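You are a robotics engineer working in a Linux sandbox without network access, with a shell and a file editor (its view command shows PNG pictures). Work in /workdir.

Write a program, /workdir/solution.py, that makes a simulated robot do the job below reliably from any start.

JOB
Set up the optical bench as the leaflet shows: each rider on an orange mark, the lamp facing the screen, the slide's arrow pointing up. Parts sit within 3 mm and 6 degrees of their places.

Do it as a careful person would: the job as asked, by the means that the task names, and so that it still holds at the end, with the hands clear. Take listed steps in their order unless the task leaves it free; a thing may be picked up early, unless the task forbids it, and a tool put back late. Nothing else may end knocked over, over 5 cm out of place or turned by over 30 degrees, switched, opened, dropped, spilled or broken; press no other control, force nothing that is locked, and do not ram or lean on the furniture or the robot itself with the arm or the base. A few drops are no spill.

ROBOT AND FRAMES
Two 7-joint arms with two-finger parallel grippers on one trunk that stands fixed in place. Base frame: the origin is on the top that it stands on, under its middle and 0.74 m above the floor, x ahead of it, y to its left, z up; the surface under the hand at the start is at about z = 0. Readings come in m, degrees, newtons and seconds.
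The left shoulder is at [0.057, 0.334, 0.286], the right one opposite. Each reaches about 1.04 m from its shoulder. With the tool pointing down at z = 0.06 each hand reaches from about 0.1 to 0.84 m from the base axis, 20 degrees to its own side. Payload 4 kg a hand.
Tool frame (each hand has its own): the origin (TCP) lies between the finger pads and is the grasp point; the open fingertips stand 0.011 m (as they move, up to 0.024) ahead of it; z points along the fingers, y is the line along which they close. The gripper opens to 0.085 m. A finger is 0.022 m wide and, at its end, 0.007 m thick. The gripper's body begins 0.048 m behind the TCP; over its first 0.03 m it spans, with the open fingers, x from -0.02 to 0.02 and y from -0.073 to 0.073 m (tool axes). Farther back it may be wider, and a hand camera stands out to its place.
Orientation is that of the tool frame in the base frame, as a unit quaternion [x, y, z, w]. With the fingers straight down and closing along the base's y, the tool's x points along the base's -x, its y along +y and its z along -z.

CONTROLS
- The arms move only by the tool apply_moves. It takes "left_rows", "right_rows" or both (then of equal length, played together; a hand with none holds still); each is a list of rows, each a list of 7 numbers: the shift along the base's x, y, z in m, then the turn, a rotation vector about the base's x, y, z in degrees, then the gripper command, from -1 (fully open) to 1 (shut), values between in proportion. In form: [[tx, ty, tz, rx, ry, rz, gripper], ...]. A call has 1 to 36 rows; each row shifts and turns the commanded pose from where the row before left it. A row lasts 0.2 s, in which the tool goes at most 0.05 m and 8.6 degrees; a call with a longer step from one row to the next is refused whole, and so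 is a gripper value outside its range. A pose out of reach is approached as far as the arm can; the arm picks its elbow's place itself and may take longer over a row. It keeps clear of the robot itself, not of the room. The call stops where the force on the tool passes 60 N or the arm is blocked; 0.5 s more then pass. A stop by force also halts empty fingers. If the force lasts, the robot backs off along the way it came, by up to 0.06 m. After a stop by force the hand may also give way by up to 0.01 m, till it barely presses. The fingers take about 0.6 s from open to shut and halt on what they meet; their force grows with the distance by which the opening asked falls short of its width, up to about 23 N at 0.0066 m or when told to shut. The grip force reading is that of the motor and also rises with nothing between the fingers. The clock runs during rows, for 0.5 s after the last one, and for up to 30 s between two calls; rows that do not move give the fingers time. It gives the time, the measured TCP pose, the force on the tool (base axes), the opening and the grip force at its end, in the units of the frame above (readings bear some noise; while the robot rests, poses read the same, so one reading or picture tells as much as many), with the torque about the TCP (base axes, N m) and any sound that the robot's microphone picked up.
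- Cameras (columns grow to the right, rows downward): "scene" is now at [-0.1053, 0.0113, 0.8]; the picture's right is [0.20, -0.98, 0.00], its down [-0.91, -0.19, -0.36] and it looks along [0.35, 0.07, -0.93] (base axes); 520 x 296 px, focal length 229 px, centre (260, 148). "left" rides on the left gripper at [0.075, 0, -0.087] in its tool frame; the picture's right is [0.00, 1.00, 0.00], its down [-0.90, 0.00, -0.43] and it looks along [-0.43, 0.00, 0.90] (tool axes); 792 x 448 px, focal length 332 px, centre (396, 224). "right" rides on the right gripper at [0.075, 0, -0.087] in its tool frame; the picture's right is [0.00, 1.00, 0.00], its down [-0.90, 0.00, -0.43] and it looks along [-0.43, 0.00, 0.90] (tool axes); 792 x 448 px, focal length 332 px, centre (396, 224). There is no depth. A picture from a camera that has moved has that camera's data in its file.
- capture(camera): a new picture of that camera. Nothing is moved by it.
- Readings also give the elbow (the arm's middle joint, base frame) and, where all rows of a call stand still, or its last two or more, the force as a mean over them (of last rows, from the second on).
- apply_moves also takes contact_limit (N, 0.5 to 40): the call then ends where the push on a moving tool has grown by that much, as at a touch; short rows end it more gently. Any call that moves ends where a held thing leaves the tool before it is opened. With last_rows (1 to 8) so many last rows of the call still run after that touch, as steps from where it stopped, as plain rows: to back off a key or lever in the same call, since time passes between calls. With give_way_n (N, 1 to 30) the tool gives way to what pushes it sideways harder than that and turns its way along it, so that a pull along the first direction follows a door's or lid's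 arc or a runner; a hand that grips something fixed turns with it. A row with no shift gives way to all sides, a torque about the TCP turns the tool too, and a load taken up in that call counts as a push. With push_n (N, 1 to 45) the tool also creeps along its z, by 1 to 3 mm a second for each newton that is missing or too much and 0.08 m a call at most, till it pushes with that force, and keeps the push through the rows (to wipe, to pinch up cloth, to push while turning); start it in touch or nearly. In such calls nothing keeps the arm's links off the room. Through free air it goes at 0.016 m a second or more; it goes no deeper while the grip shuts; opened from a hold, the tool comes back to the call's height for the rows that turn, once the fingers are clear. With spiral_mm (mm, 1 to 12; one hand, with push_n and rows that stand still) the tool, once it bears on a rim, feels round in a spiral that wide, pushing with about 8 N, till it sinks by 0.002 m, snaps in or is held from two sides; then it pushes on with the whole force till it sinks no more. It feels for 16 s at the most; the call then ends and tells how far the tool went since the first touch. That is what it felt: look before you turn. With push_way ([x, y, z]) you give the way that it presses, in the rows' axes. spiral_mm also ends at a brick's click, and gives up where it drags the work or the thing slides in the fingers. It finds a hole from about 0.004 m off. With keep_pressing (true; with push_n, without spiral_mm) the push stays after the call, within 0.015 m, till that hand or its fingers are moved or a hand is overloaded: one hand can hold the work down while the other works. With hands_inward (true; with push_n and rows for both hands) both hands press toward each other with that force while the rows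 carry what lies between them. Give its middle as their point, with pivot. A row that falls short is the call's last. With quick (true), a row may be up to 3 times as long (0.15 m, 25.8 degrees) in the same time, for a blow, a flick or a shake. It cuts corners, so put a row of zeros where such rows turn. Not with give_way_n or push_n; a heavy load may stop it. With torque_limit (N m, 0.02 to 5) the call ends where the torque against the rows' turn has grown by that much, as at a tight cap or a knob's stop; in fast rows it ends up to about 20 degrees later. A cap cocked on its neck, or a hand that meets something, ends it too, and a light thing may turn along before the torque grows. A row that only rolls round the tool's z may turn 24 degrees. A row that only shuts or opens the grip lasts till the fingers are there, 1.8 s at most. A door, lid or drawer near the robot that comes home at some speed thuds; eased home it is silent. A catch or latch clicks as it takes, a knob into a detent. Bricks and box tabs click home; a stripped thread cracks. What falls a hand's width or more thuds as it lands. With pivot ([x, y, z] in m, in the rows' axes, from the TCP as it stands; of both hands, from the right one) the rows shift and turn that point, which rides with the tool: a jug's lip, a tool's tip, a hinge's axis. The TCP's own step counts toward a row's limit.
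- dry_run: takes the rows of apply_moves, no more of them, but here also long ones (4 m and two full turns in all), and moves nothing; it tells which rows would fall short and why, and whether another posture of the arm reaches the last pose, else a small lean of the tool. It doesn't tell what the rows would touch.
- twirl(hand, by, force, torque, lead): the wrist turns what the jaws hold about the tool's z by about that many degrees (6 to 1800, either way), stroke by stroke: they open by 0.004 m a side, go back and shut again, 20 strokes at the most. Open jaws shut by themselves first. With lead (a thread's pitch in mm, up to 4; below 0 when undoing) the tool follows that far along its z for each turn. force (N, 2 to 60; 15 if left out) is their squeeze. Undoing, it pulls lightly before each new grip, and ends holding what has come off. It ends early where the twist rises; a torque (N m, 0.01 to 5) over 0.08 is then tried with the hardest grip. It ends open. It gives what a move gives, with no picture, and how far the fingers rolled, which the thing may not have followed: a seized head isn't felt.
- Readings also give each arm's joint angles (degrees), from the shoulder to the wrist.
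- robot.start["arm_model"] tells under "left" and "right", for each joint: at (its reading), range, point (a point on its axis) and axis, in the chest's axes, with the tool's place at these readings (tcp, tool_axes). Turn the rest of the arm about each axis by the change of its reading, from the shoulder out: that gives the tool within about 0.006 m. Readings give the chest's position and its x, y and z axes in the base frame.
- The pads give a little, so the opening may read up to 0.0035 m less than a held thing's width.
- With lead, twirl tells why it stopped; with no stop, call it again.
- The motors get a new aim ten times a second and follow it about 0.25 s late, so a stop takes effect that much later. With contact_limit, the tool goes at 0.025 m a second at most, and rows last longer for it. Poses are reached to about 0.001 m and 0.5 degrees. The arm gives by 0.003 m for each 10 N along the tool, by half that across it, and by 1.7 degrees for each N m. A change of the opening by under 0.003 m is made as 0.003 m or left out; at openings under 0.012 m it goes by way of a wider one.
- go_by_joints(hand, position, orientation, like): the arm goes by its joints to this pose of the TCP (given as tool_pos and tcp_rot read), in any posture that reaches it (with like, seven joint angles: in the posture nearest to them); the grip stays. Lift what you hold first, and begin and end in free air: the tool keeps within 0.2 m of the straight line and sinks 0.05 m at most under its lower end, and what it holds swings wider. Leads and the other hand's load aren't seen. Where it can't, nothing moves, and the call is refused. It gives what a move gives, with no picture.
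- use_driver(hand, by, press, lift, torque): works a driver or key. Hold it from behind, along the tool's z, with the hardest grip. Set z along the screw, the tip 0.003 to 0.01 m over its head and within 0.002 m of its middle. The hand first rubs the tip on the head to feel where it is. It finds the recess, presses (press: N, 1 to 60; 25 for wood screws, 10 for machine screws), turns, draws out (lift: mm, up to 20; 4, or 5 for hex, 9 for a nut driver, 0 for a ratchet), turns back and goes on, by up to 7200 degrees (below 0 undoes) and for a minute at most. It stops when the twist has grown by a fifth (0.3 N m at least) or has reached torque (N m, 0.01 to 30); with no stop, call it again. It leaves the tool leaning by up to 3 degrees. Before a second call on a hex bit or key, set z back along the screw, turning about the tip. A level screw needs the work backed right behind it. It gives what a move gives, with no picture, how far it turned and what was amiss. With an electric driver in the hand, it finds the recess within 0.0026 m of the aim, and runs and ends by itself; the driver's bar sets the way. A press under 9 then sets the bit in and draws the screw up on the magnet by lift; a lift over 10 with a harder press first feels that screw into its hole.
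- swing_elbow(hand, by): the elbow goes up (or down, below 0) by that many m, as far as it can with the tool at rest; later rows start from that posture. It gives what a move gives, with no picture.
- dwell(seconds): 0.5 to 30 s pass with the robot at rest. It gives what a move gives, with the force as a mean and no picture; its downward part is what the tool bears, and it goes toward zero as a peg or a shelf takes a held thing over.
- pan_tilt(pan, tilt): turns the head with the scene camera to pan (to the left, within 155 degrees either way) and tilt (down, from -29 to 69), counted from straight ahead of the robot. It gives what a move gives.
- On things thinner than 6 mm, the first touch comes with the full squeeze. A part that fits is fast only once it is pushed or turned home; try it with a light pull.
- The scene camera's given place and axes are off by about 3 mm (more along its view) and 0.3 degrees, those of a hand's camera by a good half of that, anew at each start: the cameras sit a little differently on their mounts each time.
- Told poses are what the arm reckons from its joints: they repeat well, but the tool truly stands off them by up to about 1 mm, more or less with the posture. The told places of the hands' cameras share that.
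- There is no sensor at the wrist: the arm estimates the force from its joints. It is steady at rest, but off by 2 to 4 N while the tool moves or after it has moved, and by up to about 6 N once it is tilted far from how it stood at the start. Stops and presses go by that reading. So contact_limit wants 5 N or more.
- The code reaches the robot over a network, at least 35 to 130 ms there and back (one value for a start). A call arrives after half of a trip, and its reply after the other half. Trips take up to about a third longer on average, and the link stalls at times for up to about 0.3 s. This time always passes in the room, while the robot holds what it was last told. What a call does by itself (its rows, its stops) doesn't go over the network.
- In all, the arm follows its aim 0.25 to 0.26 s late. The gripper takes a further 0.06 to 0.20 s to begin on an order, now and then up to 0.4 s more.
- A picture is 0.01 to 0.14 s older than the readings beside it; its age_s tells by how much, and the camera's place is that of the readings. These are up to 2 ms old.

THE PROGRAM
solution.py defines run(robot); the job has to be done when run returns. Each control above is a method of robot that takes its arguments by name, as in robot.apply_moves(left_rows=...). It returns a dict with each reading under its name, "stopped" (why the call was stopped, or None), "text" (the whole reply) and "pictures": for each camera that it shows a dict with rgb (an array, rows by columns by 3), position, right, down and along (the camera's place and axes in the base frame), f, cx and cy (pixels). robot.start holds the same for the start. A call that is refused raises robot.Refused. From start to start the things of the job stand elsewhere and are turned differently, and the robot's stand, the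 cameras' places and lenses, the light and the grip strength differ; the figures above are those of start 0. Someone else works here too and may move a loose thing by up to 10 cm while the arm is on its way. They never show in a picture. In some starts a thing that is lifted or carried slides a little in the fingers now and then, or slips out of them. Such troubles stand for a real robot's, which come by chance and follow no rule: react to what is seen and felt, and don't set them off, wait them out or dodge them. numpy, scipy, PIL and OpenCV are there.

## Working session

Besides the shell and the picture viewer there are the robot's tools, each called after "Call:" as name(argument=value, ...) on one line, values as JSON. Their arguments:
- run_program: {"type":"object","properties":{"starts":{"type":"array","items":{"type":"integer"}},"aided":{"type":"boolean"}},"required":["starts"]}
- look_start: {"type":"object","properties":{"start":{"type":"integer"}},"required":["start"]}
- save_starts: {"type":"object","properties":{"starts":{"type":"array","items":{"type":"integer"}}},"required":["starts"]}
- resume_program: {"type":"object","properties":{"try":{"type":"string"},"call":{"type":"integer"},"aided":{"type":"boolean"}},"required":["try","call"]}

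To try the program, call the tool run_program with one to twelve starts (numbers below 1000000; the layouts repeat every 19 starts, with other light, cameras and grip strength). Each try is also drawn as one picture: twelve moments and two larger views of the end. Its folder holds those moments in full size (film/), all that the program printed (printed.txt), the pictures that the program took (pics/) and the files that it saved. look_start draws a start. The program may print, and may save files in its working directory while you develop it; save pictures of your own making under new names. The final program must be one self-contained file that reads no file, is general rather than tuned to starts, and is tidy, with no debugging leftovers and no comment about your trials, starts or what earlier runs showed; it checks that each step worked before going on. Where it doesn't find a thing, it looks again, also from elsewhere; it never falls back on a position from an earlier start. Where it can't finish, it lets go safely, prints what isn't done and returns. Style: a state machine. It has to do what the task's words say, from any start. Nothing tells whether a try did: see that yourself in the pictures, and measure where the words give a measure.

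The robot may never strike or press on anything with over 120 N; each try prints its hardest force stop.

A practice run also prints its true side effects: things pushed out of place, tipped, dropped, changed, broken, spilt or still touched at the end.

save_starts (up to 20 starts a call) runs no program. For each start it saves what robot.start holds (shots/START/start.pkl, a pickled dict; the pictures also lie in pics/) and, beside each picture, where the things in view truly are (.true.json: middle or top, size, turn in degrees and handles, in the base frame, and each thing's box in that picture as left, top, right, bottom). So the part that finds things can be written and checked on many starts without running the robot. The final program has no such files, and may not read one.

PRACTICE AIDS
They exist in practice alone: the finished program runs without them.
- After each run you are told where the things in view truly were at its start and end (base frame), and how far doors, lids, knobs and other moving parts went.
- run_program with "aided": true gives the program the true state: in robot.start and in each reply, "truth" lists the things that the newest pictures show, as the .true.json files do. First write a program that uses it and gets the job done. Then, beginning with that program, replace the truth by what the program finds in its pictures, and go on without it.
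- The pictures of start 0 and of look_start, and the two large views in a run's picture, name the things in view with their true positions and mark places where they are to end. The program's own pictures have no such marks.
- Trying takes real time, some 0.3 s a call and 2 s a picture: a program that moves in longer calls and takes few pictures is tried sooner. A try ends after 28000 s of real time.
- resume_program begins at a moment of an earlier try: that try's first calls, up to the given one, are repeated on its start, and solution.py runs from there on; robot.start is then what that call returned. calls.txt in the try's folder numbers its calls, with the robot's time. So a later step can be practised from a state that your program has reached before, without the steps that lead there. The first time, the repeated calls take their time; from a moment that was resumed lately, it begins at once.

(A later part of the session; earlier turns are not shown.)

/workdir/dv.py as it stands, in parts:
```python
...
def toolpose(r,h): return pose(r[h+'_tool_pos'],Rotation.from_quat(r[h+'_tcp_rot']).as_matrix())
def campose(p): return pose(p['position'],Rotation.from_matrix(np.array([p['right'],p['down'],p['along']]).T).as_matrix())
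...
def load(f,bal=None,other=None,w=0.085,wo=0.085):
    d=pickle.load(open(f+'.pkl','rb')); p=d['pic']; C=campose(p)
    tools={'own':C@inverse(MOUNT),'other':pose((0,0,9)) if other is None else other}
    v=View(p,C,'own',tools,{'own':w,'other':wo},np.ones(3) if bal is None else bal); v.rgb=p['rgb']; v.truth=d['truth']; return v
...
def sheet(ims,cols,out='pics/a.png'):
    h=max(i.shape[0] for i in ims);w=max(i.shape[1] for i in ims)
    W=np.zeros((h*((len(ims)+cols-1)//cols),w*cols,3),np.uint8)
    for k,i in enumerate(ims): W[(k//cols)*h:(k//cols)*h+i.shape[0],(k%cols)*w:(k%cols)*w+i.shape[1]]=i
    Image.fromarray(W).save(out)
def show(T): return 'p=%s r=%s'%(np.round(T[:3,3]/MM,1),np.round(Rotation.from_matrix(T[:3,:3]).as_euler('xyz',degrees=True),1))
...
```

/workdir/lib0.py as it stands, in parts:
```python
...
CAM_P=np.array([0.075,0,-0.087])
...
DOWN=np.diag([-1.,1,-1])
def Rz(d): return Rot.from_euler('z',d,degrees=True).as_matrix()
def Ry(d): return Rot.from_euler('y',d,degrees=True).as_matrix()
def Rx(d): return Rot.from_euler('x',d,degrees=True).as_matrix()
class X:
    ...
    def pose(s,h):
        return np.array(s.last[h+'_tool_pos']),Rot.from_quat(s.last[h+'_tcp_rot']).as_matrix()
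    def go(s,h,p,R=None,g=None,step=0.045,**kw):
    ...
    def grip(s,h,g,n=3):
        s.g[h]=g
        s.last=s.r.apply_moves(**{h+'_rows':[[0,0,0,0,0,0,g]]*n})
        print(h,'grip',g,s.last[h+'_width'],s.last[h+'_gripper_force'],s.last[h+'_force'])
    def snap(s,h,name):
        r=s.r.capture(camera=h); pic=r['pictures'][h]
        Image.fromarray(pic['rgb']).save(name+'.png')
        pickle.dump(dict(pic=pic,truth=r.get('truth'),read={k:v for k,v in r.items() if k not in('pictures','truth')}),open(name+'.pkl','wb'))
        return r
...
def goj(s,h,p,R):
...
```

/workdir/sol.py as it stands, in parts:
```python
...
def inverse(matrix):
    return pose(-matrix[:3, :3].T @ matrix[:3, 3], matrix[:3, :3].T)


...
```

Call:
run_program(starts=[12,13,14,15,16,17,18], aided=true)

```text
start 12: the program ran to its end; ended at 12 s after 13 calls; force stops 0; side effects: none; picture: runs/007_start12/film.png
truly, at the start (base frame, m): optical rail middle [0.327, -0.002, 0.021], turned -76.0 degrees; rider middle [0.197, 0.395, 0.047], turned -88.0 degrees; rider middle [0.199, 0.305, 0.047], turned -88.0 degrees; rider middle [0.282, 0.397, 0.047], turned -88.0 degrees; rider middle [0.284, 0.307, 0.047], turned -88.0 degrees; ray lamp middle [0.389, -0.392, 0.049], turned -83.0 degrees; slide frame middle [0.443, -0.247, 0.039], turned 89.0 degrees; mounted lens middle [0.378, -0.302, 0.053], turned -83.0 degrees; screen clip middle [0.249, -0.319, 0.032], turned -83.0 degrees; arrow slide middle [0.371, 0.412, 0.047], turned -88.0 degrees; white screen middle [0.374, 0.309, 0.057], turned -88.0 degrees; optics leaflet middle [0.547, 0.03, 0.133], turned -86.0 degrees; rider board middle [0.283, 0.352, 0.017], turned -88.0 degrees; optics board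 middle [0.314, -0.356, 0.011], turned -83.0 degrees; orange t-shirt middle [0.288, 0.607, 0.026], its own corners (two of the hem, then the upper outer ends) [[0.233, 0.584, 0.006], [0.258, 0.631, 0.002], [0.297, 0.573, 0.001], [0.286, 0.753, 0.007]], the middle of its top edge [0.327, 0.645, 0.002], 20% lying open
truly, at the end (base frame, m): optical rail middle [0.327, -0.002, 0.021], turned -76.0 degrees; rider middle [0.197, 0.395, 0.047], turned -88.0 degrees; rider middle [0.199, 0.305, 0.047], turned -88.0 degrees; rider middle [0.282, 0.397, 0.047], turned -88.0 degrees; rider middle [0.284, 0.307, 0.047], turned -88.0 degrees; ray lamp middle [0.389, -0.392, 0.049], turned -83.0 degrees; slide frame middle [0.443, -0.247, 0.039], turned 89.0 degrees; mounted lens middle [0.378, -0.302, 0.053], turned -83.0 degrees; screen clip middle [0.249, -0.319, 0.032], turned -83.0 degrees; arrow slide middle [0.371, 0.412, 0.047], turned -88.0 degrees; white screen middle [0.374, 0.309, 0.057], turned -88.0 degrees; optics board middle [0.314, -0.356, 0.011], turned -83.0 degrees; rider board middle [0.283, 0.352, 0.017], turned -88.0 degrees; orange t-shirt middle [0.288, 0.607, 0.026], its own corners (two of the hem, then the upper outer ends) [[0.233, 0.584, 0.006], [0.258, 0.631, 0.002], [0.297, 0.573, 0.001], [0.286, 0.753, 0.007]], the middle of its top edge [0.327, 0.645, 0.002], 20% lying open; retort stand middle [0.588, -0.645, 0.25], turned -90.0 degrees
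right go [ 0.4695 -0.22    0.3286] err mm [-0.1 -0.8  0.4] deg [ 0.1  0.1 -0. ] F [-0.4, 1.5, -0.8] w 0.0853 pics []
left go [0.4695 0.22   0.3286] err mm [-0.9  0.   0.9] deg [ 0.1 -0.1  0.1] F [0.4, 1.7, -1.3] w 0.0853 pics []
right go [ 0.299  -0.12    0.3161] err mm [-0.  -0.1 -0.1] deg [-0.1 -0.1 -0.1] F [-1.7, 1.9, -0.3] w 0.0853 pics []
right go [ 0.3226 -0.4     0.3179] err mm [ 0.9 -1.1  0.5] deg [ 0.3  0.1 -0. ] F [-1.6, 1.1, -1.7] w 0.0853 pics []
left go [0.299  0.12   0.3161] err mm [-0.  -0.1 -0.3] deg [ 0.  -0.2  0.1] F [2.2, 1.7, -1.0] w 0.0853 pics []
left go [0.3226 0.4    0.3179] err mm [0.6 0.2 0. ] deg [-0.2  0.3 -0.1] F [0.3, 1.2, -1.0] w 0.0853 pics []

start 13: the program ran to its end; ended at 16 s after 13 calls; force stops 0; side effects: none; picture: runs/007_start13/film.png
truly, at the start (base frame, m): optical rail middle [0.31, 0.062, 0.021], turned 48.0 degrees; rider middle [0.264, 0.416, 0.047], turned -88.0 degrees; rider middle [0.268, 0.326, 0.047], turned -88.0 degrees; rider middle [0.349, 0.419, 0.047], turned -88.0 degrees; rider middle [0.353, 0.329, 0.047], turned -88.0 degrees; ray lamp middle [0.462, -0.341, 0.049], turned -75.0 degrees; slide frame middle [0.278, -0.228, 0.039], turned -108.0 degrees; mounted lens middle [0.314, -0.428, 0.03], turned -165.0 degrees; screen clip middle [0.313, -0.285, 0.032], turned -75.0 degrees; arrow slide middle [0.439, 0.436, 0.047], turned -88.0 degrees; white screen middle [0.443, 0.333, 0.057], turned -88.0 degrees; optics leaflet middle [0.622, 0.052, 0.133], turned -90.0 degrees; rider board middle [0.351, 0.374, 0.017], turned -88.0 degrees; optics board middle [0.382, -0.314, 0.011], turned -75.0 degrees; orange t-shirt middle [0.338, 0.657, 0.026], its own corners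 (two of the hem, then the upper outer ends) [[0.283, 0.634, 0.006], [0.309, 0.681, 0.002], [0.347, 0.623, 0.001], [0.337, 0.803, 0.007]], the middle of its top edge [0.378, 0.695, 0.002], 20% lying open
truly, at the end (base frame, m): optical rail middle [0.31, 0.062, 0.021], turned 48.0 degrees; rider middle [0.264, 0.416, 0.047], turned -88.0 degrees; rider middle [0.268, 0.326, 0.047], turned -88.0 degrees; rider middle [0.349, 0.419, 0.047], turned -88.0 degrees; rider middle [0.353, 0.329, 0.047], turned -88.0 degrees; ray lamp middle [0.462, -0.341, 0.049], turned -75.0 degrees; slide frame middle [0.278, -0.228, 0.039], turned -108.0 degrees; mounted lens middle [0.314, -0.428, 0.03], turned -165.0 degrees; screen clip middle [0.313, -0.285, 0.032], turned -75.0 degrees; arrow slide middle [0.439, 0.436, 0.047], turned -88.0 degrees; white screen middle [0.443, 0.333, 0.057], turned -88.0 degrees; rider board middle [0.351, 0.374, 0.017], turned -88.0 degrees; optics board middle [0.382, -0.314, 0.011], turned -75.0 degrees; orange t-shirt middle [0.338, 0.657, 0.026], its own corners (two of the hem, then the upper outer ends) [[0.283, 0.634, 0.006], [0.309, 0.681, 0.002], [0.347, 0.623, 0.001], [0.337, 0.803, 0.007]], the middle of its top edge [0.378, 0.695, 0.002], 20% lying open
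right go [ 0.4695 -0.22    0.3286] err mm [0.6 0.6 0.1] deg [ 0.2 -0.2  0.2] F [1.1, -1.2, -0.3] w 0.0852 pics []
left go [0.4695 0.22   0.3286] err mm [-0.4  1.2  0.4] deg [-0.1 -0.1  0.2] F [-1.5, 0.4, 1.1] w 0.0852 pics []
right go [ 0.299  -0.12    0.3161] err mm [ 0.1 -0.8  0.3] deg [-0.1  0.1 -0.1] F [0.3, 0.7, -0.4] w 0.0852 pics []
right go [ 0.3226 -0.4     0.3179] err mm [-0.   0.6 -0.2] deg [-0.   0.3 -0.1] F [0.3, 1.1, 0.0] w 0.0852 pics []
left go [0.299  0.12   0.3161] err mm [ 1.  -1.2 -0.1] deg [ 0.  -0.1  0. ] F [1.3, 2.0, 2.0] w 0.0852 pics []
left go [0.3226 0.4    0.3179] err mm [-0.7  0.4  0.1] deg [-0.2  0.1 -0.1] F [-0.7, -0.6, 1.2] w 0.0852 pics []

start 14: the program ran to its end; ended at 13 s after 13 calls; force stops 0; side effects: none; picture: runs/007_start14/film.png
truly, at the start (base frame, m): optical rail middle [0.344, 0.054, 0.021], turned -85.0 degrees; rider middle [0.219, 0.433, 0.047], turned -83.0 degrees; rider middle [0.229, 0.343, 0.047], turned -83.0 degrees; rider middle [0.303, 0.443, 0.047], turned -83.0 degrees; rider middle [0.314, 0.353, 0.047], turned -83.0 degrees; ray lamp middle [0.443, -0.339, 0.049], turned -88.0 degrees; slide frame middle [0.313, -0.342, 0.043], turned -88.0 degrees; mounted lens middle [0.425, -0.142, 0.015], turned 3.0 degrees; screen clip middle [0.31, -0.252, 0.032], turned -88.0 degrees; arrow slide middle [0.391, 0.466, 0.047], turned -83.0 degrees; white screen middle [0.403, 0.364, 0.057], turned -83.0 degrees; optics leaflet middle [0.634, 0.098, 0.133], turned -90.0 degrees; rider board middle [0.308, 0.398, 0.017], turned -83.0 degrees; optics board middle [0.372, -0.295, 0.011], turned -88.0 degrees; orange t-shirt middle [0.338, 0.657, 0.026], its own corners (two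 of the hem, then the upper outer ends) [[0.283, 0.634, 0.006], [0.308, 0.681, 0.002], [0.347, 0.623, 0.001], [0.336, 0.803, 0.007]], the middle of its top edge [0.377, 0.695, 0.002], 20% lying open
truly, at the end (base frame, m): optical rail middle [0.344, 0.054, 0.021], turned -85.0 degrees; rider middle [0.219, 0.433, 0.047], turned -83.0 degrees; rider middle [0.229, 0.343, 0.047], turned -83.0 degrees; rider middle [0.303, 0.443, 0.047], turned -83.0 degrees; rider middle [0.314, 0.353, 0.047], turned -83.0 degrees; ray lamp middle [0.443, -0.339, 0.049], turned -88.0 degrees; slide frame middle [0.313, -0.342, 0.043], turned -88.0 degrees; mounted lens middle [0.425, -0.142, 0.015], turned 3.0 degrees; screen clip middle [0.31, -0.252, 0.032], turned -88.0 degrees; arrow slide middle [0.391, 0.466, 0.047], turned -83.0 degrees; white screen middle [0.403, 0.364, 0.057], turned -83.0 degrees; rider board middle [0.308, 0.398, 0.017], turned -83.0 degrees; optics board middle [0.372, -0.295, 0.011], turned -88.0 degrees; orange t-shirt middle [0.338, 0.657, 0.026], its own corners (two of the hem, then the upper outer ends) [[0.283, 0.634, 0.006], [0.308, 0.681, 0.002], [0.347, 0.623, 0.001], [0.336, 0.803, 0.007]], the middle of its top edge [0.377, 0.695, 0.002], 20% lying open
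right go [ 0.4695 -0.22    0.3286] err mm [ 0.1 -1.2 -0.1] deg [-0.1  0.1 -0.2] F [1.0, 1.4, 0.3] w 0.0853 pics []
left go [0.4695 0.22   0.3286] err mm [-0.1 -1.2  0.7] deg [ 0.3 -0.2  0.1] F [-0.8, -0.8, 0.7] w 0.0853 pics []
right go [ 0.299  -0.12    0.3161] err mm [ 0.1  0.4 -0.6] deg [ 0.3 -0.2  0.3] F [2.2, 0.6, 1.0] w 0.0853 pics []
right go [ 0.3226 -0.4     0.3179] err mm [ 0.7 -0.8  0.7] deg [ 0.  -0.1  0. ] F [0.3, 2.0, 1.0] w 0.0853 pics []
left go [0.299  0.12   0.3161] err mm [-1.3 -0.9 -0.2] deg [ 0.2 -0.1  0.1] F [-0.5, -1.4, -1.1] w 0.0853 pics []
left go [0.3226 0.4    0.3179] err mm [1.5 0.6 0. ] deg [-0.3  0.1  0. ] F [-1.8, -0.3, 0.6] w 0.0853 pics []

start 15: the program ran to its end; ended at 17 s after 13 calls; force stops 0; side effects: none; picture: runs/007_start15/film.png
truly, at the start (base frame, m): optical rail middle [0.22, 0.06, 0.021], turned 60.0 degrees; rider middle [0.282, 0.433, 0.047], turned -90.0 degrees; rider middle [0.282, 0.343, 0.047], turned -90.0 degrees; rider middle [0.367, 0.433, 0.047], turned -90.0 degrees; rider middle [0.367, 0.343, 0.047], turned -90.0 degrees; ray lamp middle [0.344, -0.404, 0.014], turned 103.0 degrees; slide frame middle [0.186, -0.391, 0.039], turned 39.0 degrees; mounted lens middle [0.396, -0.224, 0.053], turned -89.0 degrees; screen clip middle [0.266, -0.227, 0.032], turned -89.0 degrees; arrow slide middle [0.457, 0.445, 0.047], turned -90.0 degrees; white screen middle [0.457, 0.342, 0.057], turned -90.0 degrees; rider board middle [0.367, 0.388, 0.017], turned -90.0 degrees; optics leaflet middle [0.583, 0.05, 0.133], turned -90.0 degrees; optics board middle [0.327, -0.271, 0.011], turned -89.0 degrees; orange t-shirt middle [0.288, 0.657, 0.026], its own corners (two of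 the hem, then the upper outer ends) [[0.233, 0.634, 0.006], [0.259, 0.681, 0.002], [0.297, 0.623, 0.001], [0.287, 0.803, 0.007]], the middle of its top edge [0.328, 0.695, 0.002], 20% lying open
truly, at the end (base frame, m): optical rail middle [0.22, 0.06, 0.021], turned 60.0 degrees; rider middle [0.282, 0.433, 0.047], turned -90.0 degrees; rider middle [0.282, 0.343, 0.047], turned -90.0 degrees; rider middle [0.367, 0.433, 0.047], turned -90.0 degrees; rider middle [0.367, 0.343, 0.047], turned -90.0 degrees; ray lamp middle [0.344, -0.404, 0.014], turned 103.0 degrees; slide frame middle [0.186, -0.391, 0.039], turned 39.0 degrees; mounted lens middle [0.396, -0.224, 0.053], turned -89.0 degrees; screen clip middle [0.266, -0.227, 0.032], turned -89.0 degrees; arrow slide middle [0.457, 0.445, 0.047], turned -90.0 degrees; white screen middle [0.457, 0.342, 0.057], turned -90.0 degrees; rider board middle [0.367, 0.388, 0.017], turned -90.0 degrees; optics board middle [0.327, -0.271, 0.011], turned -89.0 degrees; orange t-shirt middle [0.288, 0.657, 0.026], its own corners (two of the hem, then the upper outer ends) [[0.233, 0.634, 0.006], [0.259, 0.681, 0.002], [0.297, 0.623, 0.001], [0.287, 0.803, 0.007]], the middle of its top edge [0.328, 0.695, 0.002], 20% lying open; retort stand middle [0.588, -0.595, 0.25], turned -90.0 degrees
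right go [ 0.4695 -0.22    0.3286] err mm [-0.5  1.   0. ] deg [ 0.1  0.2 -0.2] F [-1.6, 1.0, 0.9] w 0.0853 pics []
left go [0.4695 0.22   0.3286] err mm [-0.   0.  -0.2] deg [ 0.2 -0.3  0.2] F [-0.1, 1.1, 1.1] w 0.0853 pics []
right go [ 0.299  -0.12    0.3161] err mm [ 1.4 -0.7 -0.6] deg [-0.3 -0.1  0.4] F [-0.3, -1.5, 1.2] w 0.0853 pics []
right go [ 0.3226 -0.4     0.3179] err mm [-0.   0.4  0.5] deg [ 0.2 -0.2 -0.4] F [-1.3, 0.8, 0.7] w 0.0853 pics []
left go [0.299  0.12   0.3161] err mm [ 0.5 -0.3  0.1] deg [-0.3  0.1 -0.4] F [0.0, 1.1, 3.1] w 0.0853 pics []
left go [0.3226 0.4    0.3179] err mm [ 0.1  0.7 -0.8] deg [-0.1  0.2  0.1] F [-1.1, 0.9, 1.0] w 0.0853 pics []

start 16: the program ran to its end; ended at 11 s after 13 calls; force stops 0; side effects: none; picture: runs/007_start16/film.png
truly, at the start (base frame, m): optical rail middle [0.356, 0.043, 0.021], turned -106.0 degrees; rider middle [0.331, 0.442, 0.047], turned -87.0 degrees; rider middle [0.336, 0.352, 0.047], turned -87.0 degrees; rider middle [0.416, 0.446, 0.047], turned -87.0 degrees; rider middle [0.421, 0.356, 0.047], turned -87.0 degrees; ray lamp middle [0.438, -0.332, 0.049], turned -90.0 degrees; slide frame middle [0.308, -0.33, 0.043], turned -90.0 degrees; mounted lens middle [0.438, -0.24, 0.053], turned -90.0 degrees; screen clip middle [0.31, -0.394, 0.028], turned -143.0 degrees; arrow slide middle [0.505, 0.464, 0.047], turned -87.0 degrees; white screen middle [0.511, 0.361, 0.057], turned -87.0 degrees; optics leaflet middle [0.619, 0.065, 0.133], turned -88.0 degrees; rider board middle [0.418, 0.401, 0.017], turned -87.0 degrees; optics board middle [0.368, -0.285, 0.011], turned -90.0 degrees
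truly, at the end (base frame, m): optical rail middle [0.356, 0.043, 0.021], turned -106.0 degrees; rider middle [0.331, 0.442, 0.047], turned -87.0 degrees; rider middle [0.336, 0.352, 0.047], turned -87.0 degrees; rider middle [0.416, 0.446, 0.047], turned -87.0 degrees; rider middle [0.421, 0.356, 0.047], turned -87.0 degrees; ray lamp middle [0.438, -0.332, 0.049], turned -90.0 degrees; slide frame middle [0.308, -0.33, 0.043], turned -90.0 degrees; mounted lens middle [0.438, -0.24, 0.053], turned -90.0 degrees; screen clip middle [0.31, -0.394, 0.028], turned -143.0 degrees; arrow slide middle [0.505, 0.464, 0.047], turned -87.0 degrees; white screen middle [0.511, 0.361, 0.057], turned -87.0 degrees; rider board middle [0.418, 0.401, 0.017], turned -87.0 degrees; optics board middle [0.368, -0.285, 0.011], turned -90.0 degrees; orange t-shirt middle [0.338, 0.657, 0.026], its own corners (two of the hem, then the upper outer ends) [[0.283, 0.634, 0.006], [0.308, 0.681, 0.002], [0.347, 0.623, 0.001], [0.336, 0.803, 0.007]], the middle of its top edge [0.377, 0.695, 0.002], 20% lying open
right go [ 0.4695 -0.22    0.3286] err mm [-0.1 -0.8 -0.5] deg [ 0.2 -0.1  0.2] F [-0.6, -0.7, 0.0] w 0.0851 pics []
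left go [0.4695 0.22   0.3286] err mm [-0.1 -0.1 -0.7] deg [0.4 0.1 0.2] F [-0.1, -0.9, -0.4] w 0.0851 pics []
right go [ 0.299  -0.12    0.3161] err mm [-0.3 -0.3 -0.2] deg [-0.1  0.2 -0.1] F [-0.3, -0.4, 1.7] w 0.0851 pics []
right go [ 0.3226 -0.4     0.3179] err mm [ 0.5 -0.4  0.6] deg [ 0.1 -0.3 -0. ] F [-0.5, -1.4, 0.5] w 0.0851 pics []
left go [0.299  0.12   0.3161] err mm [-0.4  0.8  0.6] deg [-0.3  0.  -0.2] F [-0.1, -0.7, -0.5] w 0.0851 pics []
left go [0.3226 0.4    0.3179] err mm [0.2 0.  0.1] deg [-0.2 -0.2  0. ] F [-1.6, -2.0, 0.8] w 0.0851 pics []

start 17: the program ran to its end; ended at 24 s after 17 calls; force stops 0; side effects: none; picture: runs/007_start17/film.png
truly, at the start (base frame, m): optical rail middle [0.279, 0.124, 0.021], turned -18.0 degrees; rider middle [0.22, 0.494, 0.047], turned -90.0 degrees; rider middle [0.22, 0.404, 0.047], turned -90.0 degrees; rider middle [0.305, 0.494, 0.047], turned -90.0 degrees; rider middle [0.305, 0.404, 0.047], turned -90.0 degrees; ray lamp middle [0.442, -0.218, 0.049], turned -95.0 degrees; slide frame middle [0.312, -0.206, 0.043], turned -95.0 degrees; mounted lens middle [0.45, -0.128, 0.053], turned -95.0 degrees; screen clip middle [0.441, -0.277, 0.028], turned 88.0 degrees; arrow slide middle [0.395, 0.507, 0.047], turned -90.0 degrees; white screen middle [0.395, 0.404, 0.057], turned -90.0 degrees; rider board middle [0.305, 0.449, 0.017], turned -90.0 degrees; optics board middle [0.376, -0.167, 0.011], turned -95.0 degrees; orange t-shirt middle [0.338, 0.757, 0.026], its own corners (two of the hem, then the upper outer ends) [[0.283, 0.734, 0.006], [0.309, 0.781, 0.002], [0.347, 0.723, 0.001], [0.337, 0.903, 0.007]], the middle of its top edge [0.378, 0.795, 0.002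], 20% lying open; optics leaflet middle [0.619, 0.23, 0.133], turned -93.0 degrees
truly, at the end (base frame, m): optical rail middle [0.279, 0.124, 0.021], turned -18.0 degrees; rider middle [0.22, 0.404, 0.047], turned -90.0 degrees; rider middle [0.305, 0.494, 0.047], turned -90.0 degrees; rider middle [0.305, 0.404, 0.047], turned -90.0 degrees; ray lamp middle [0.442, -0.218, 0.049], turned -95.0 degrees; slide frame middle [0.312, -0.206, 0.043], turned -95.0 degrees; mounted lens middle [0.45, -0.128, 0.053], turned -95.0 degrees; screen clip middle [0.441, -0.277, 0.028], turned 88.0 degrees; arrow slide middle [0.395, 0.507, 0.047], turned -90.0 degrees; white screen middle [0.395, 0.404, 0.057], turned -90.0 degrees; optics board middle [0.376, -0.167, 0.011], turned -95.0 degrees; retort stand middle [0.638, -0.495, 0.25], turned -90.0 degrees
right go [ 0.4695 -0.22    0.3286] err mm [ 0.5 -0.7  0.9] deg [0.  0.1 0.1] F [1.2, 0.0, -2.9] w 0.0852 pics []
left go [0.4695 0.22   0.3286] err mm [-0.6  1.2 -0.5] deg [-0.2 -0.3  0.1] F [1.0, 0.9, -0.7] w 0.0852 pics []
right go [ 0.299  -0.12    0.3161] err mm [ 0.6 -0.1 -0.3] deg [ 0.2 -0.2 -0. ] F [0.7, 0.6, -3.6] w 0.0852 pics []
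right go [ 0.3226 -0.4     0.3179] err mm [ 0.9 -0.4  0.7] deg [-0.1  0.1 -0.2] F [0.9, 1.1, -2.7] w 0.0852 pics []
left go [0.299  0.12   0.3161] err mm [ 0.2 -1.1  0.1] deg [0.2 0.4 0.1] F [1.5, 0.5, 0.1] w 0.0852 pics []
left go [0.3226 0.4    0.3179] err mm [-0.9  1.   0. ] deg [-0.3  0.2 -0.4] F [-0.3, -1.6, 0.6] w 0.0852 pics []
left goj [0.232 0.232 0.389] err [ 0.3  0.6 -0.2] [-0.1  0.2  0.1] q [110. -27.  99. 105. -20. 100. -61.] dq [-4. -1. -2.  2.  2.  0.  1.] t 5.2 None
left goj [0.4   0.083 0.508] err [ 0.4  0.1 -0.3] [ 0.1 -0.1  0. ] q [115. -10. 106.  94. -50.  79. -89.] dq [-9.  0. -6.  2. -0.  2.  2.] t 3.2 None

start 18: the program ran to its end; ended at 12 s after 13 calls; force stops 0; side effects: none; picture: runs/007_start18/film.png
truly, at the start (base frame, m): optical rail middle [0.224, -0.005, 0.021], turned -68.0 degrees; rider middle [0.188, 0.388, 0.047], turned -96.0 degrees; rider middle [0.178, 0.299, 0.047], turned -96.0 degrees; rider middle [0.273, 0.379, 0.047], turned -96.0 degrees; rider middle [0.263, 0.289, 0.047], turned -96.0 degrees; ray lamp middle [0.388, -0.381, 0.049], turned -90.0 degrees; slide frame middle [0.38, -0.178, 0.03], turned 35.0 degrees; mounted lens middle [0.284, -0.476, 0.008], turned -170.0 degrees; screen clip middle [0.456, -0.339, 0.028], turned -150.0 degrees; arrow slide middle [0.364, 0.382, 0.047], turned -96.0 degrees; white screen middle [0.352, 0.279, 0.057], turned -96.0 degrees; optics leaflet middle [0.561, 0.051, 0.133], turned -88.0 degrees; rider board middle [0.268, 0.334, 0.017], turned -96.0 degrees; optics board middle [0.318, -0.335, 0.011], turned -90.0 degrees; orange t-shirt middle [0.288, 0.607, 0.026], its own corners (two of the hem, then the upper outer ends) [[0.233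, 0.584, 0.006], [0.259, 0.631, 0.002], [0.297, 0.573, 0.001], [0.287, 0.753, 0.007]], the middle of its top edge [0.328, 0.645, 0.002], 20% lying open
truly, at the end (base frame, m): optical rail middle [0.224, -0.005, 0.021], turned -68.0 degrees; rider middle [0.188, 0.388, 0.047], turned -96.0 degrees; rider middle [0.178, 0.299, 0.047], turned -96.0 degrees; rider middle [0.273, 0.379, 0.047], turned -96.0 degrees; rider middle [0.263, 0.289, 0.047], turned -96.0 degrees; ray lamp middle [0.388, -0.381, 0.049], turned -90.0 degrees; slide frame middle [0.38, -0.178, 0.03], turned 35.0 degrees; mounted lens middle [0.284, -0.476, 0.008], turned -170.0 degrees; screen clip middle [0.456, -0.339, 0.028], turned -150.0 degrees; arrow slide middle [0.364, 0.382, 0.047], turned -96.0 degrees; white screen middle [0.352, 0.279, 0.057], turned -96.0 degrees; optics board middle [0.318, -0.335, 0.011], turned -90.0 degrees; rider board middle [0.268, 0.334, 0.017], turned -96.0 degrees; orange t-shirt middle [0.288, 0.607, 0.026], its own corners (two of the hem, then the upper outer ends) [[0.233, 0.584, 0.006], [0.259, 0.631, 0.002], [0.297, 0.573, 0.001], [0.287, 0.753, 0.007]], the middle of its top edge [0.328, 0.645, 0.002], 20% lying open; retort stand middle [0.588, -0.645, 0.25], turned -90.0 degrees
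right go [ 0.4695 -0.22    0.3286] err mm [ 0.2 -0.3  0.7] deg [ 0.1 -0.4  0.2] F [-1.2, 0.5, -0.9] w 0.0853 pics []
left go [0.4695 0.22   0.3286] err mm [-0.8  0.2 -0.2] deg [ 0.1  0.1 -0. ] F [0.5, -0.8, 0.3] w 0.0853 pics []
right go [ 0.299  -0.12    0.3161] err mm [-0.2  0.9  0.2] deg [-0.2 -0.1  0. ] F [-0.1, 1.6, 0.6] w 0.0853 pics []
right go [ 0.3226 -0.4     0.3179] err mm [ 0.6 -0.7  0.2] deg [ 0.1  0.1 -0.4] F [-0.3, 0.9, -0.9] w 0.0853 pics []
left go [0.299  0.12   0.3161] err mm [-0.7  0.4  0.2] deg [ 0.4 -0.2  0.1] F [1.3, -0.3, 1.6] w 0.0853 pics []
left go [0.3226 0.4    0.3179] err mm [ 0.1 -0.4 -0.3] deg [-0.2 -0.1 -0.1] F [0.6, -0.3, 1.0] w 0.0853 pics []
```

```bash
cd /workdir && cat > sv.py <<'E'
from dv import *
import glob
def survey(s):
    f=glob.glob(f'/workdir/runs/00[67]_start{s}/survey.pkl')[0]
    return pickle.load(open(f,'rb'))
if __name__=='__main__':
    S=survey(0)
    sheet([S[k][1]['rgb'][::-1,::-1] if S[k][0]!='scene' else S[k][1]['rgb'] for k in (0,1,2,3,4,5)],2,'pics/a.png')
    S2=survey(17)
    sheet([S[k][1]['rgb'][::-1,::-1] for k in (7,8)]+[S2[k][1]['rgb'][::-1,::-1] for k in (7,8)],2,'pics/b.png')
    for s in (0,5):
        for c,p,r,t in survey(s):
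            if c!='scene': print(s,c,show(inverse(toolpose(r,c))@campose(p)), p['f'],p.get('age_s'))
    print(S[0][2].keys()); print(S[0][1].keys()); print(S[0][2]['text'])
E
python sv.py
```

```text
0 right p=[ 74.7   0.3 -87.1] r=[-25.5   0.   90. ] 331.8 0.052
0 left p=[ 74.4  -0.8 -86.2] r=[-25.5  -0.   90.1] 331.8 0.024
0 right p=[ 74.    0.3 -86.9] r=[-25.3   0.1  90. ] 331.8 0.037
0 right p=[ 74.8   0.4 -86.7] r=[-25.4  -0.   90. ] 331.8 0.022
0 left p=[ 74.7  -0.9 -86.6] r=[-25.5   0.   90. ] 331.8 0.045
0 left p=[ 74.8  -1.  -86.6] r=[-25.5   0.1  90. ] 331.8 0.047
0 left p=[ 75.5   0.5 -86.7] r=[-25.5   0.1  90. ] 331.8 0.054
0 left p=[ 75.4   0.3 -86.4] r=[-25.4   0.   90. ] 331.8 0.033
5 right p=[ 74.9   0.4 -86.9] r=[-25.5  -0.1  90. ] 331.8 0.105
5 left p=[ 75.6  -0.5 -85.9] r=[-25.4   0.1  90.1] 331.8 0.118
5 right p=[ 74.3  -0.1 -87. ] r=[-25.5   0.   90.1] 331.8 0.108
5 right p=[ 74.6   0.1 -86.9] r=[-25.5  -0.1  90.1] 331.8 0.111
5 left p=[ 75.2  -0.4 -86.1] r=[-25.5  -0.1  90.1] 331.8 0.119
5 left p=[ 75.1  -0.9 -86.5] r=[-25.4   0.1  90. ] 331.8 0.13
dict_keys(['stopped', 'text', 'clock', 'left_tool_pos', 'left_tcp_rot', 'left_force', 'left_moment', 'left_width', 'left_gripper_force', 'left_joint angles', 'left_elbow', 'right_tool_pos', 'right_tcp_rot', 'right_force', 'right_moment', 'right_width', 'right_gripper_force', 'right_joint angles', 'right_elbow', "right joints allow a turn about the tool's z of", 'chest position', 'chest axes', 'head pan, tilt', 'truth'])
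dict_keys(['position', 'right', 'down', 'along', 'f', 'cx', 'cy', 'age_s', 'rgb'])
clock: 1.5
left_tool_pos: [0.5169, 0.303, 0.2798]
left_tcp_rot: [0.0, 1.0, 0.0, 0.0]
left_force: [0.0, 0.0, 0.0]
left_moment: [-0.01, 0.01, 0.01]
left_width: 0.0852
left_gripper_force: 0.0
left_joint angles: [-36.9, 42.2, -77.5, 82.9, 41.1, 86.9, 140.9]
left_elbow: [0.2759, 0.5051, 0.6019]
right_tool_pos: [0.47, -0.2205, 0.3287]
right_tcp_rot: [-0.001, 1.0, -0.001, -0.031]
right_force: [1.5, -1.4, -1.4]
right_moment: [0.15, 0.22, 0.0]
right_width: 0.0852
right_gripper_force: 0.0
right_joint angles: [-5.1, 20.9, -28.6, 79.5, 8.6, 85.4, 157.0]
right_elbow: [0.2059, -0.3489, 0.68]
right joints allow a turn about the tool's z of: [360.0, -20.0]
chest position: [-0.0001, 0.0, 0.286]
chest axes: [[1.0, -0.0001, 0.0], [0.0001, 1.0, 0.0], [0.0, 0.0, 1.0]]
head pan, tilt: [11.7, 68.8]
```

View /workdir/pics/a.png

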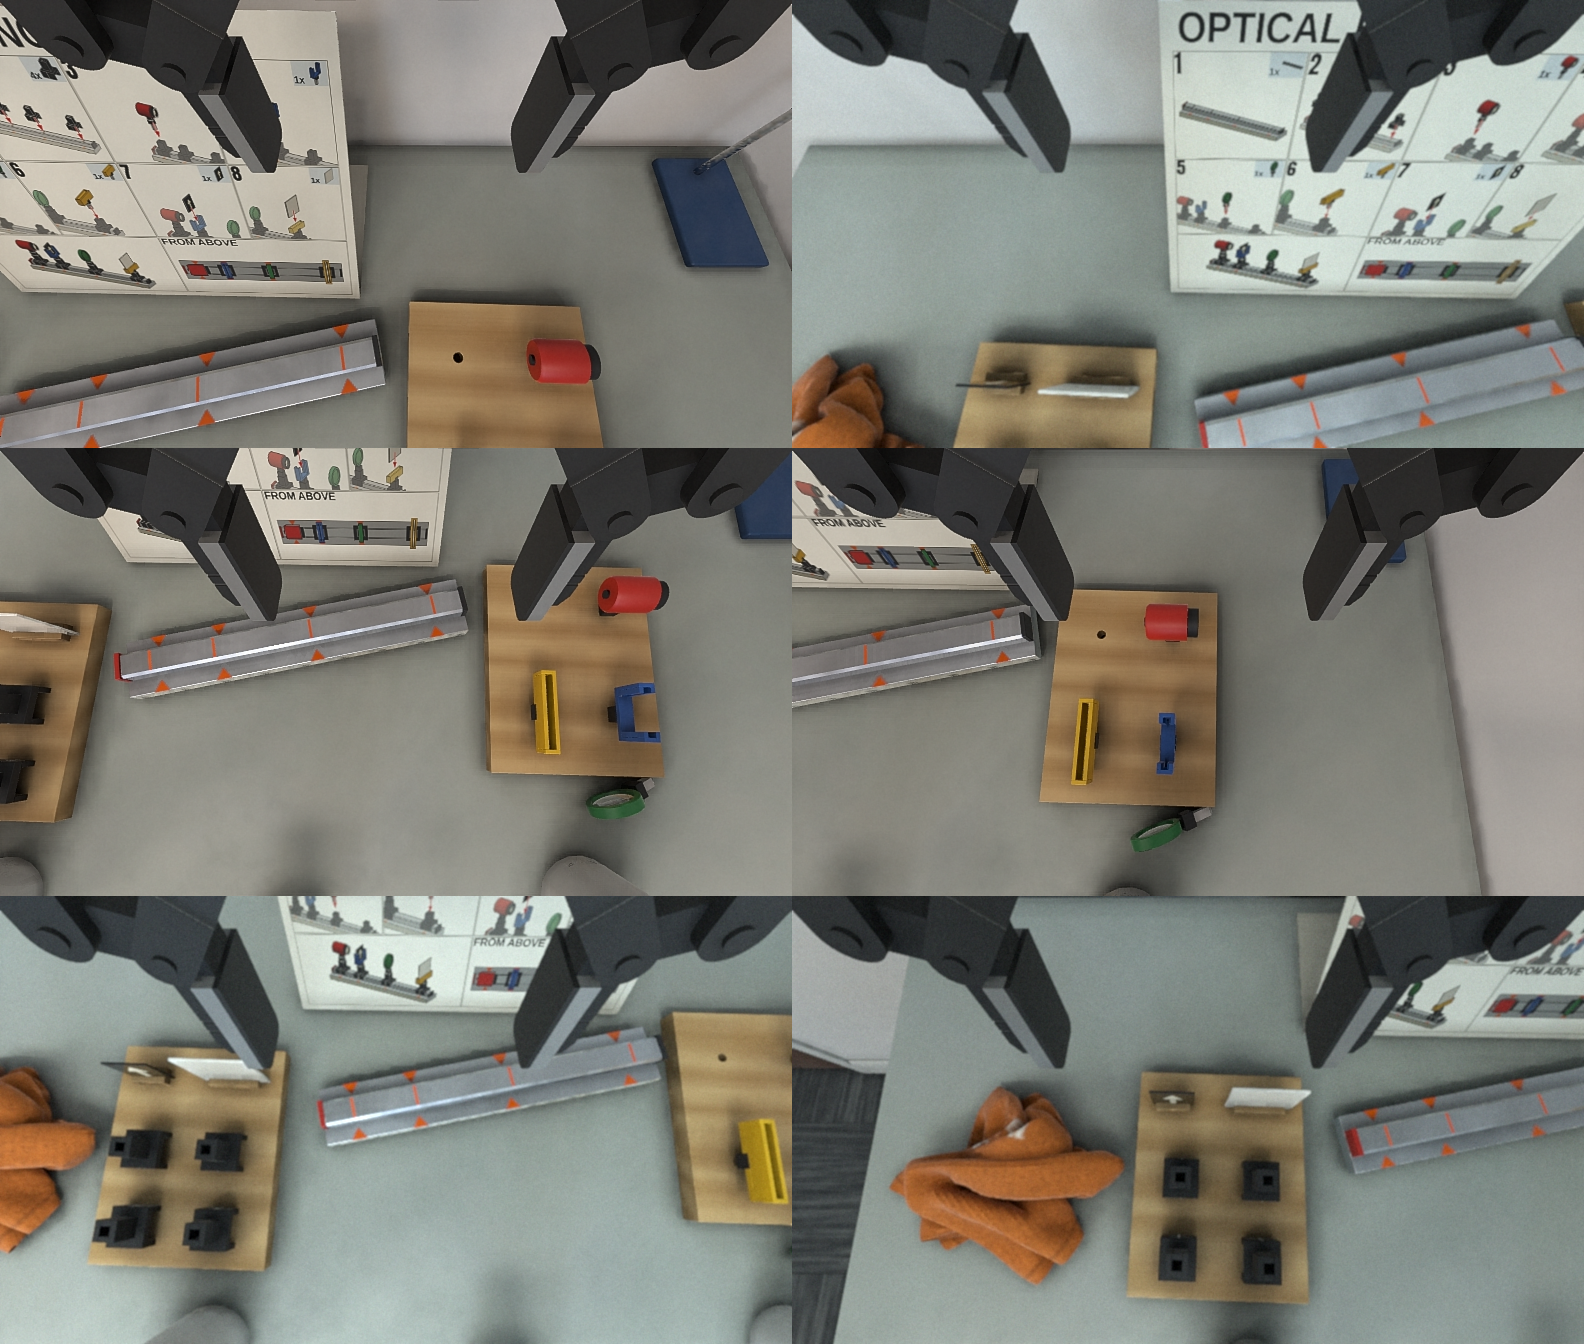

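View /workdir/pics/b.png

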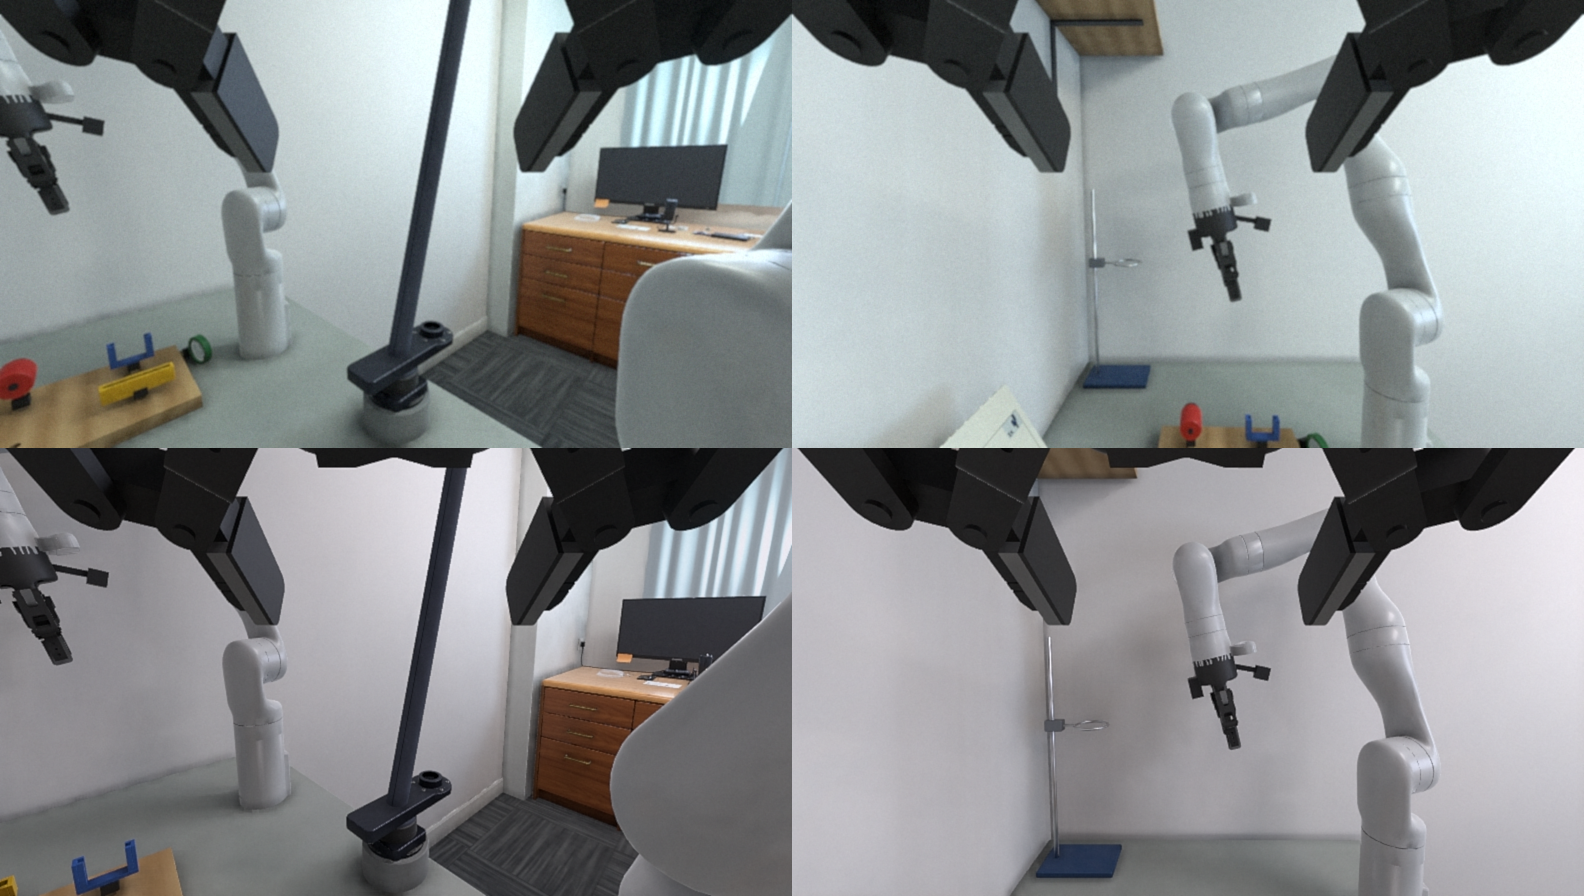

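```bash
cd /workdir && cat > t6.py <<'E'
from sv import *
from lib0 import Rz,Ry,DOWN as D3,CAM_P
plan=[('right',[0.40,-0.22,0.42],22),('left',[0.40,0.22,0.42],22),('right',[0.25,-0.12,0.42],10),('right',[0.27,-0.40,0.42],12),('left',[0.25,0.12,0.42],10),('left',[0.27,0.40,0.42],12)]
E={k:[] for k in 'meas cmdtool cmdcam m0 mvar'.split()}
for s in range(19):
    S=survey(s); st=pickle.load(open(f'shots/{s}/start.pkl','rb'))
    if st['left_tool_pos'][1]<0.2: continue
    meas={h:np.array(st[h+'_tool_pos']) for h in('left','right')}; cmd=dict(meas)
    M0={h:inverse(toolpose(st,h))@campose(st['pictures'][h]) for h in meas}
    for h in M0: E['m0'].append(M0[h][:3,3]/MM)
    for (h,p,pi),(c,pic,r,t) in zip(plan,S):
        R=Ry(-(pi-25.5))@D3; tg=np.array(p)-R@CAM_P
        cmd[h]=cmd[h]+tg-meas[h]; meas[h]=np.array(r[h+'_tool_pos'])
        E['meas'].append((meas[h]-tg)/MM); E['cmdtool'].append((meas[h]-cmd[h])/MM)
        E['cmdcam'].append(((campose(pic)@inverse(M0[h]))[:3,3]-cmd[h])/MM)
        E['mvar'].append(((campose(pic)@inverse(M0[h]))[:3,3]-meas[h])/MM)
    if s<3: print(np.array(E['cmdtool'][-6:]).ravel(),'\n',np.array(E['cmdcam'][-6:]).ravel())
for k,v in E.items(): print(k,np.mean(v,0),np.std(v,0))
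E
python t6.py
```

```text
[ 0.45 -0.5   0.12 -0.95 -0.1   0.52 -0.77 -0.4   0.8  -0.29  0.5   1.2  -1.07 -0.9   1.   -0.49 -1.4   0.8 ] 
 [ 0.65 -0.71  0.27 -0.67 -0.35  0.06 -0.24 -0.47  0.38 -0.32  0.3   0.84 -1.04 -1.01  0.98 -0.49 -1.54  0.85]
[-0.15 -0.1  -0.28 -0.65  0.2   0.22 -0.37 -0.5   0.1   0.01 -0.6   0.4  -0.67  0.3  -0.1  -0.69  0.9   0.2 ] 
 [-0.14 -0.19 -0.29 -0.48  0.13  0.14 -0.24 -0.65  0.25  0.25 -0.9   0.49 -0.34  0.33  0.12 -0.26  1.25  0.3 ]
[ 0.95 -0.1   0.12 -0.25  1.1   0.42  2.33 -0.7   0.8   3.11 -1.7   1.5   0.03 -0.   -0.3  -0.39  0.8   0.2 ] 
 [ 0.85 -0.11 -0.1  -0.15  1.1   0.51  2.35 -0.71  1.06  3.12 -1.44  1.46  0.34  0.19 -0.48 -0.23  1.64 -0.3 ]
meas [ 0.07 -0.09  0.09] [0.68 0.66 0.45]
cmdtool [-0.07 -0.13  0.17] [0.74 0.73 0.56]
cmdcam [ 0.07 -0.15  0.11] [0.73 0.73 0.51]
m0 [ 75.07   0.01 -86.62] [0.37 0.42 0.27]
mvar [ 0.14 -0.02 -0.06] [0.26 0.27 0.25]
```

```bash
cd /workdir && cat > solution.py <<'E'
import sys; sys.path.insert(0,'/workdir')
from lib0 import *
np.set_printoptions(precision=2,suppress=True,linewidth=170)
def run(robot):
    x=X(robot); log=open('log.txt','w')
    def P(*a): print(*a,file=log)
    def step(h,d,w=(0,0,0),n=1,**kw):
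        p0,R0=x.pose(h); t0=x.last['clock']; d=np.array(d)*1e-3; w=np.array(w,float)
        x.last=robot.apply_moves(**{h+'_rows':[[*map(float,d/n),*map(float,w/n),x.g[h]]]*n},**kw)
        p1,R1=x.pose(h)
        P(d*1e3,w,n,kw,'err',(p1-p0-d)*1e3,Rot.from_matrix(R1@R0.T).as_rotvec(degrees=True)-w,'F',x.last[h+'_force'],'t %.1f'%(x.last['clock']-t0),x.last['stopped'])
    h='right'
    x.go(h,[0.33,-0.1,0.22],DOWN)
    for d in ([0,0,0],[0,0,0],[0.3,0,0],[0.3,0,0],[0,0.5,0],[0,-0.5,0],[1,0,0],[-1,0,0],[0,3,0],[0,-3,0],[0,0,-3],[0,0,-3],[0,0,-10],[0,0,-10],[0,0,26]): step(h,d)
    for w in ([0.3,0,0],[0,0.5,0],[0,0,1],[0,0,-1]): step(h,[0,0,0],w)
    for k in range(2):
        step(h,[0,0,-30],n=6); step(h,[0,0,30],n=6)
    for k in range(2):
        step(h,[0,0,-30],n=6,contact_limit=5); step(h,[0,0,30],n=6,contact_limit=3)
    step(h,[0,0,-10],n=5,contact_limit=5);step(h,[0,0,-5],n=5,contact_limit=5);step(h,[0,0,15],n=3)
    step(h,[60,0,0],n=2);step(h,[0,0,0],n=3);step(h,[-60,0,0],n=12);step(h,[0,0,0],n=3)
    x.last=robot.dwell(seconds=1);P(x.last['text'])
    # closeness of the hands
    x.go('left',[0.34,0.12,0.36],DOWN)
    RL=Rx(-45)@DOWN; RR=Rx(45)@DOWN@Rz(90)
    x.goj('left',[0.34,0.03,0.30],RL); x.goj('right',[0.34,-0.12,0.42],RR)
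    x.grip('left',0.6); x.grip('right',0.0)
    x.go('right',[0.34,-0.08,0.33]);P(x.last['text'])
    for k in range(6):
        step('right',[0,15,-6],n=2,contact_limit=8); P(x.pose('right')[0], x.last['text'][:200].split('clock')[0])
    x.snap('right','r');x.snap('left','l')
E
```

```text
(no output)
```

Call:
run_program(starts=[3])

```text
start 3: the program ran to its end; ended at 64 s after 50 calls; force stops 0; side effects: none; picture: runs/008_start3/film.png
truly, at the start (base frame, m): optical rail middle [0.378, 0.049, 0.021], turned -84.0 degrees; rider middle [0.232, 0.429, 0.047], turned -81.0 degrees; rider middle [0.246, 0.34, 0.047], turned -81.0 degrees; rider middle [0.316, 0.442, 0.047], turned -81.0 degrees; rider middle [0.33, 0.353, 0.047], turned -81.0 degrees; ray lamp middle [0.279, -0.373, 0.035], turned 180.0 degrees; slide frame middle [0.354, -0.393, 0.039], turned 143.0 degrees; mounted lens middle [0.554, -0.221, 0.008], turned 83.0 degrees; screen clip middle [0.308, -0.24, 0.032], turned -90.0 degrees; arrow slide middle [0.403, 0.469, 0.047], turned -81.0 degrees; white screen middle [0.419, 0.367, 0.057], turned -81.0 degrees; optics leaflet middle [0.591, 0.153, 0.133], turned -91.0 degrees; rider board middle [0.323, 0.398, 0.017], turned -81.0 degrees; optics board middle [0.368, -0.285, 0.011], turned -90.0 degrees; orange t-shirt middle [0.338, 0.657, 0.026], its own corners (two of the hem, then the upper outer ends) [[0.283, 0.634, 0.006], [0.309, 0.681, 0.002], [0.347, 0.623, 0.001], [0.337, 0.803, 0.007]], the middle of its top edge [0.378, 0.695, 0.002], 20% lying open
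truly, at the end (base frame, m): optical rail middle [0.378, 0.049, 0.021], turned -84.0 degrees; rider middle [0.232, 0.429, 0.047], turned -81.0 degrees; rider middle [0.246, 0.34, 0.047], turned -81.0 degrees; rider middle [0.316, 0.442, 0.047], turned -81.0 degrees; rider middle [0.33, 0.353, 0.047], turned -81.0 degrees; ray lamp middle [0.279, -0.373, 0.035], turned 180.0 degrees; slide frame middle [0.354, -0.393, 0.039], turned 143.0 degrees; mounted lens middle [0.554, -0.221, 0.008], turned 83.0 degrees; screen clip middle [0.308, -0.24, 0.032], turned -90.0 degrees; arrow slide middle [0.403, 0.469, 0.047], turned -81.0 degrees; white screen middle [0.419, 0.367, 0.057], turned -81.0 degrees; optics leaflet middle [0.591, 0.153, 0.133], turned -91.0 degrees; optics board middle [0.368, -0.285, 0.011], turned -90.0 degrees
right go [ 0.33 -0.1   0.22] err mm [0.  0.2 0.1] deg [ 0.1 -0.2  0. ] F [0.5, -0.3, 1.1] w 0.0852 pics []
left go [0.34 0.12 0.36] err mm [ 0.1  0.  -0.2] deg [ 0.2  0.  -0.1] F [1.0, -0.5, -1.2] w 0.0852 pics []
left goj [0.34 0.03 0.3 ] err [ 0.5  0.4 -0.4] [-0.   0.1 -0. ] q [-51.  30. -94. 121.  -9.  32. 151.] dq [ 3.  3.  3. -2.  6. -0. -4.] t 3.5 None
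right goj [ 0.34 -0.12  0.42] err [-0.1 -0.1 -0.2] [ 0.2 -0.  -0.2] q [ -2.  -4.  -0. 106. -45.  83. 100.] dq [-1. -0. -1.  0. -0.  0.  0.] t 3.3 None
left grip 0.6 0.0168 0.0 [1.8, -1.1, -1.5]
right grip 0.0 0.0428 0.0 [0.6, -0.2, 1.8]
right go [ 0.34 -0.08  0.33] err mm [-0.4  0.1 -0.2] deg [0.1 0.  0.1] F [0.0, -1.0, 0.8] w 0.0428 pics []
```

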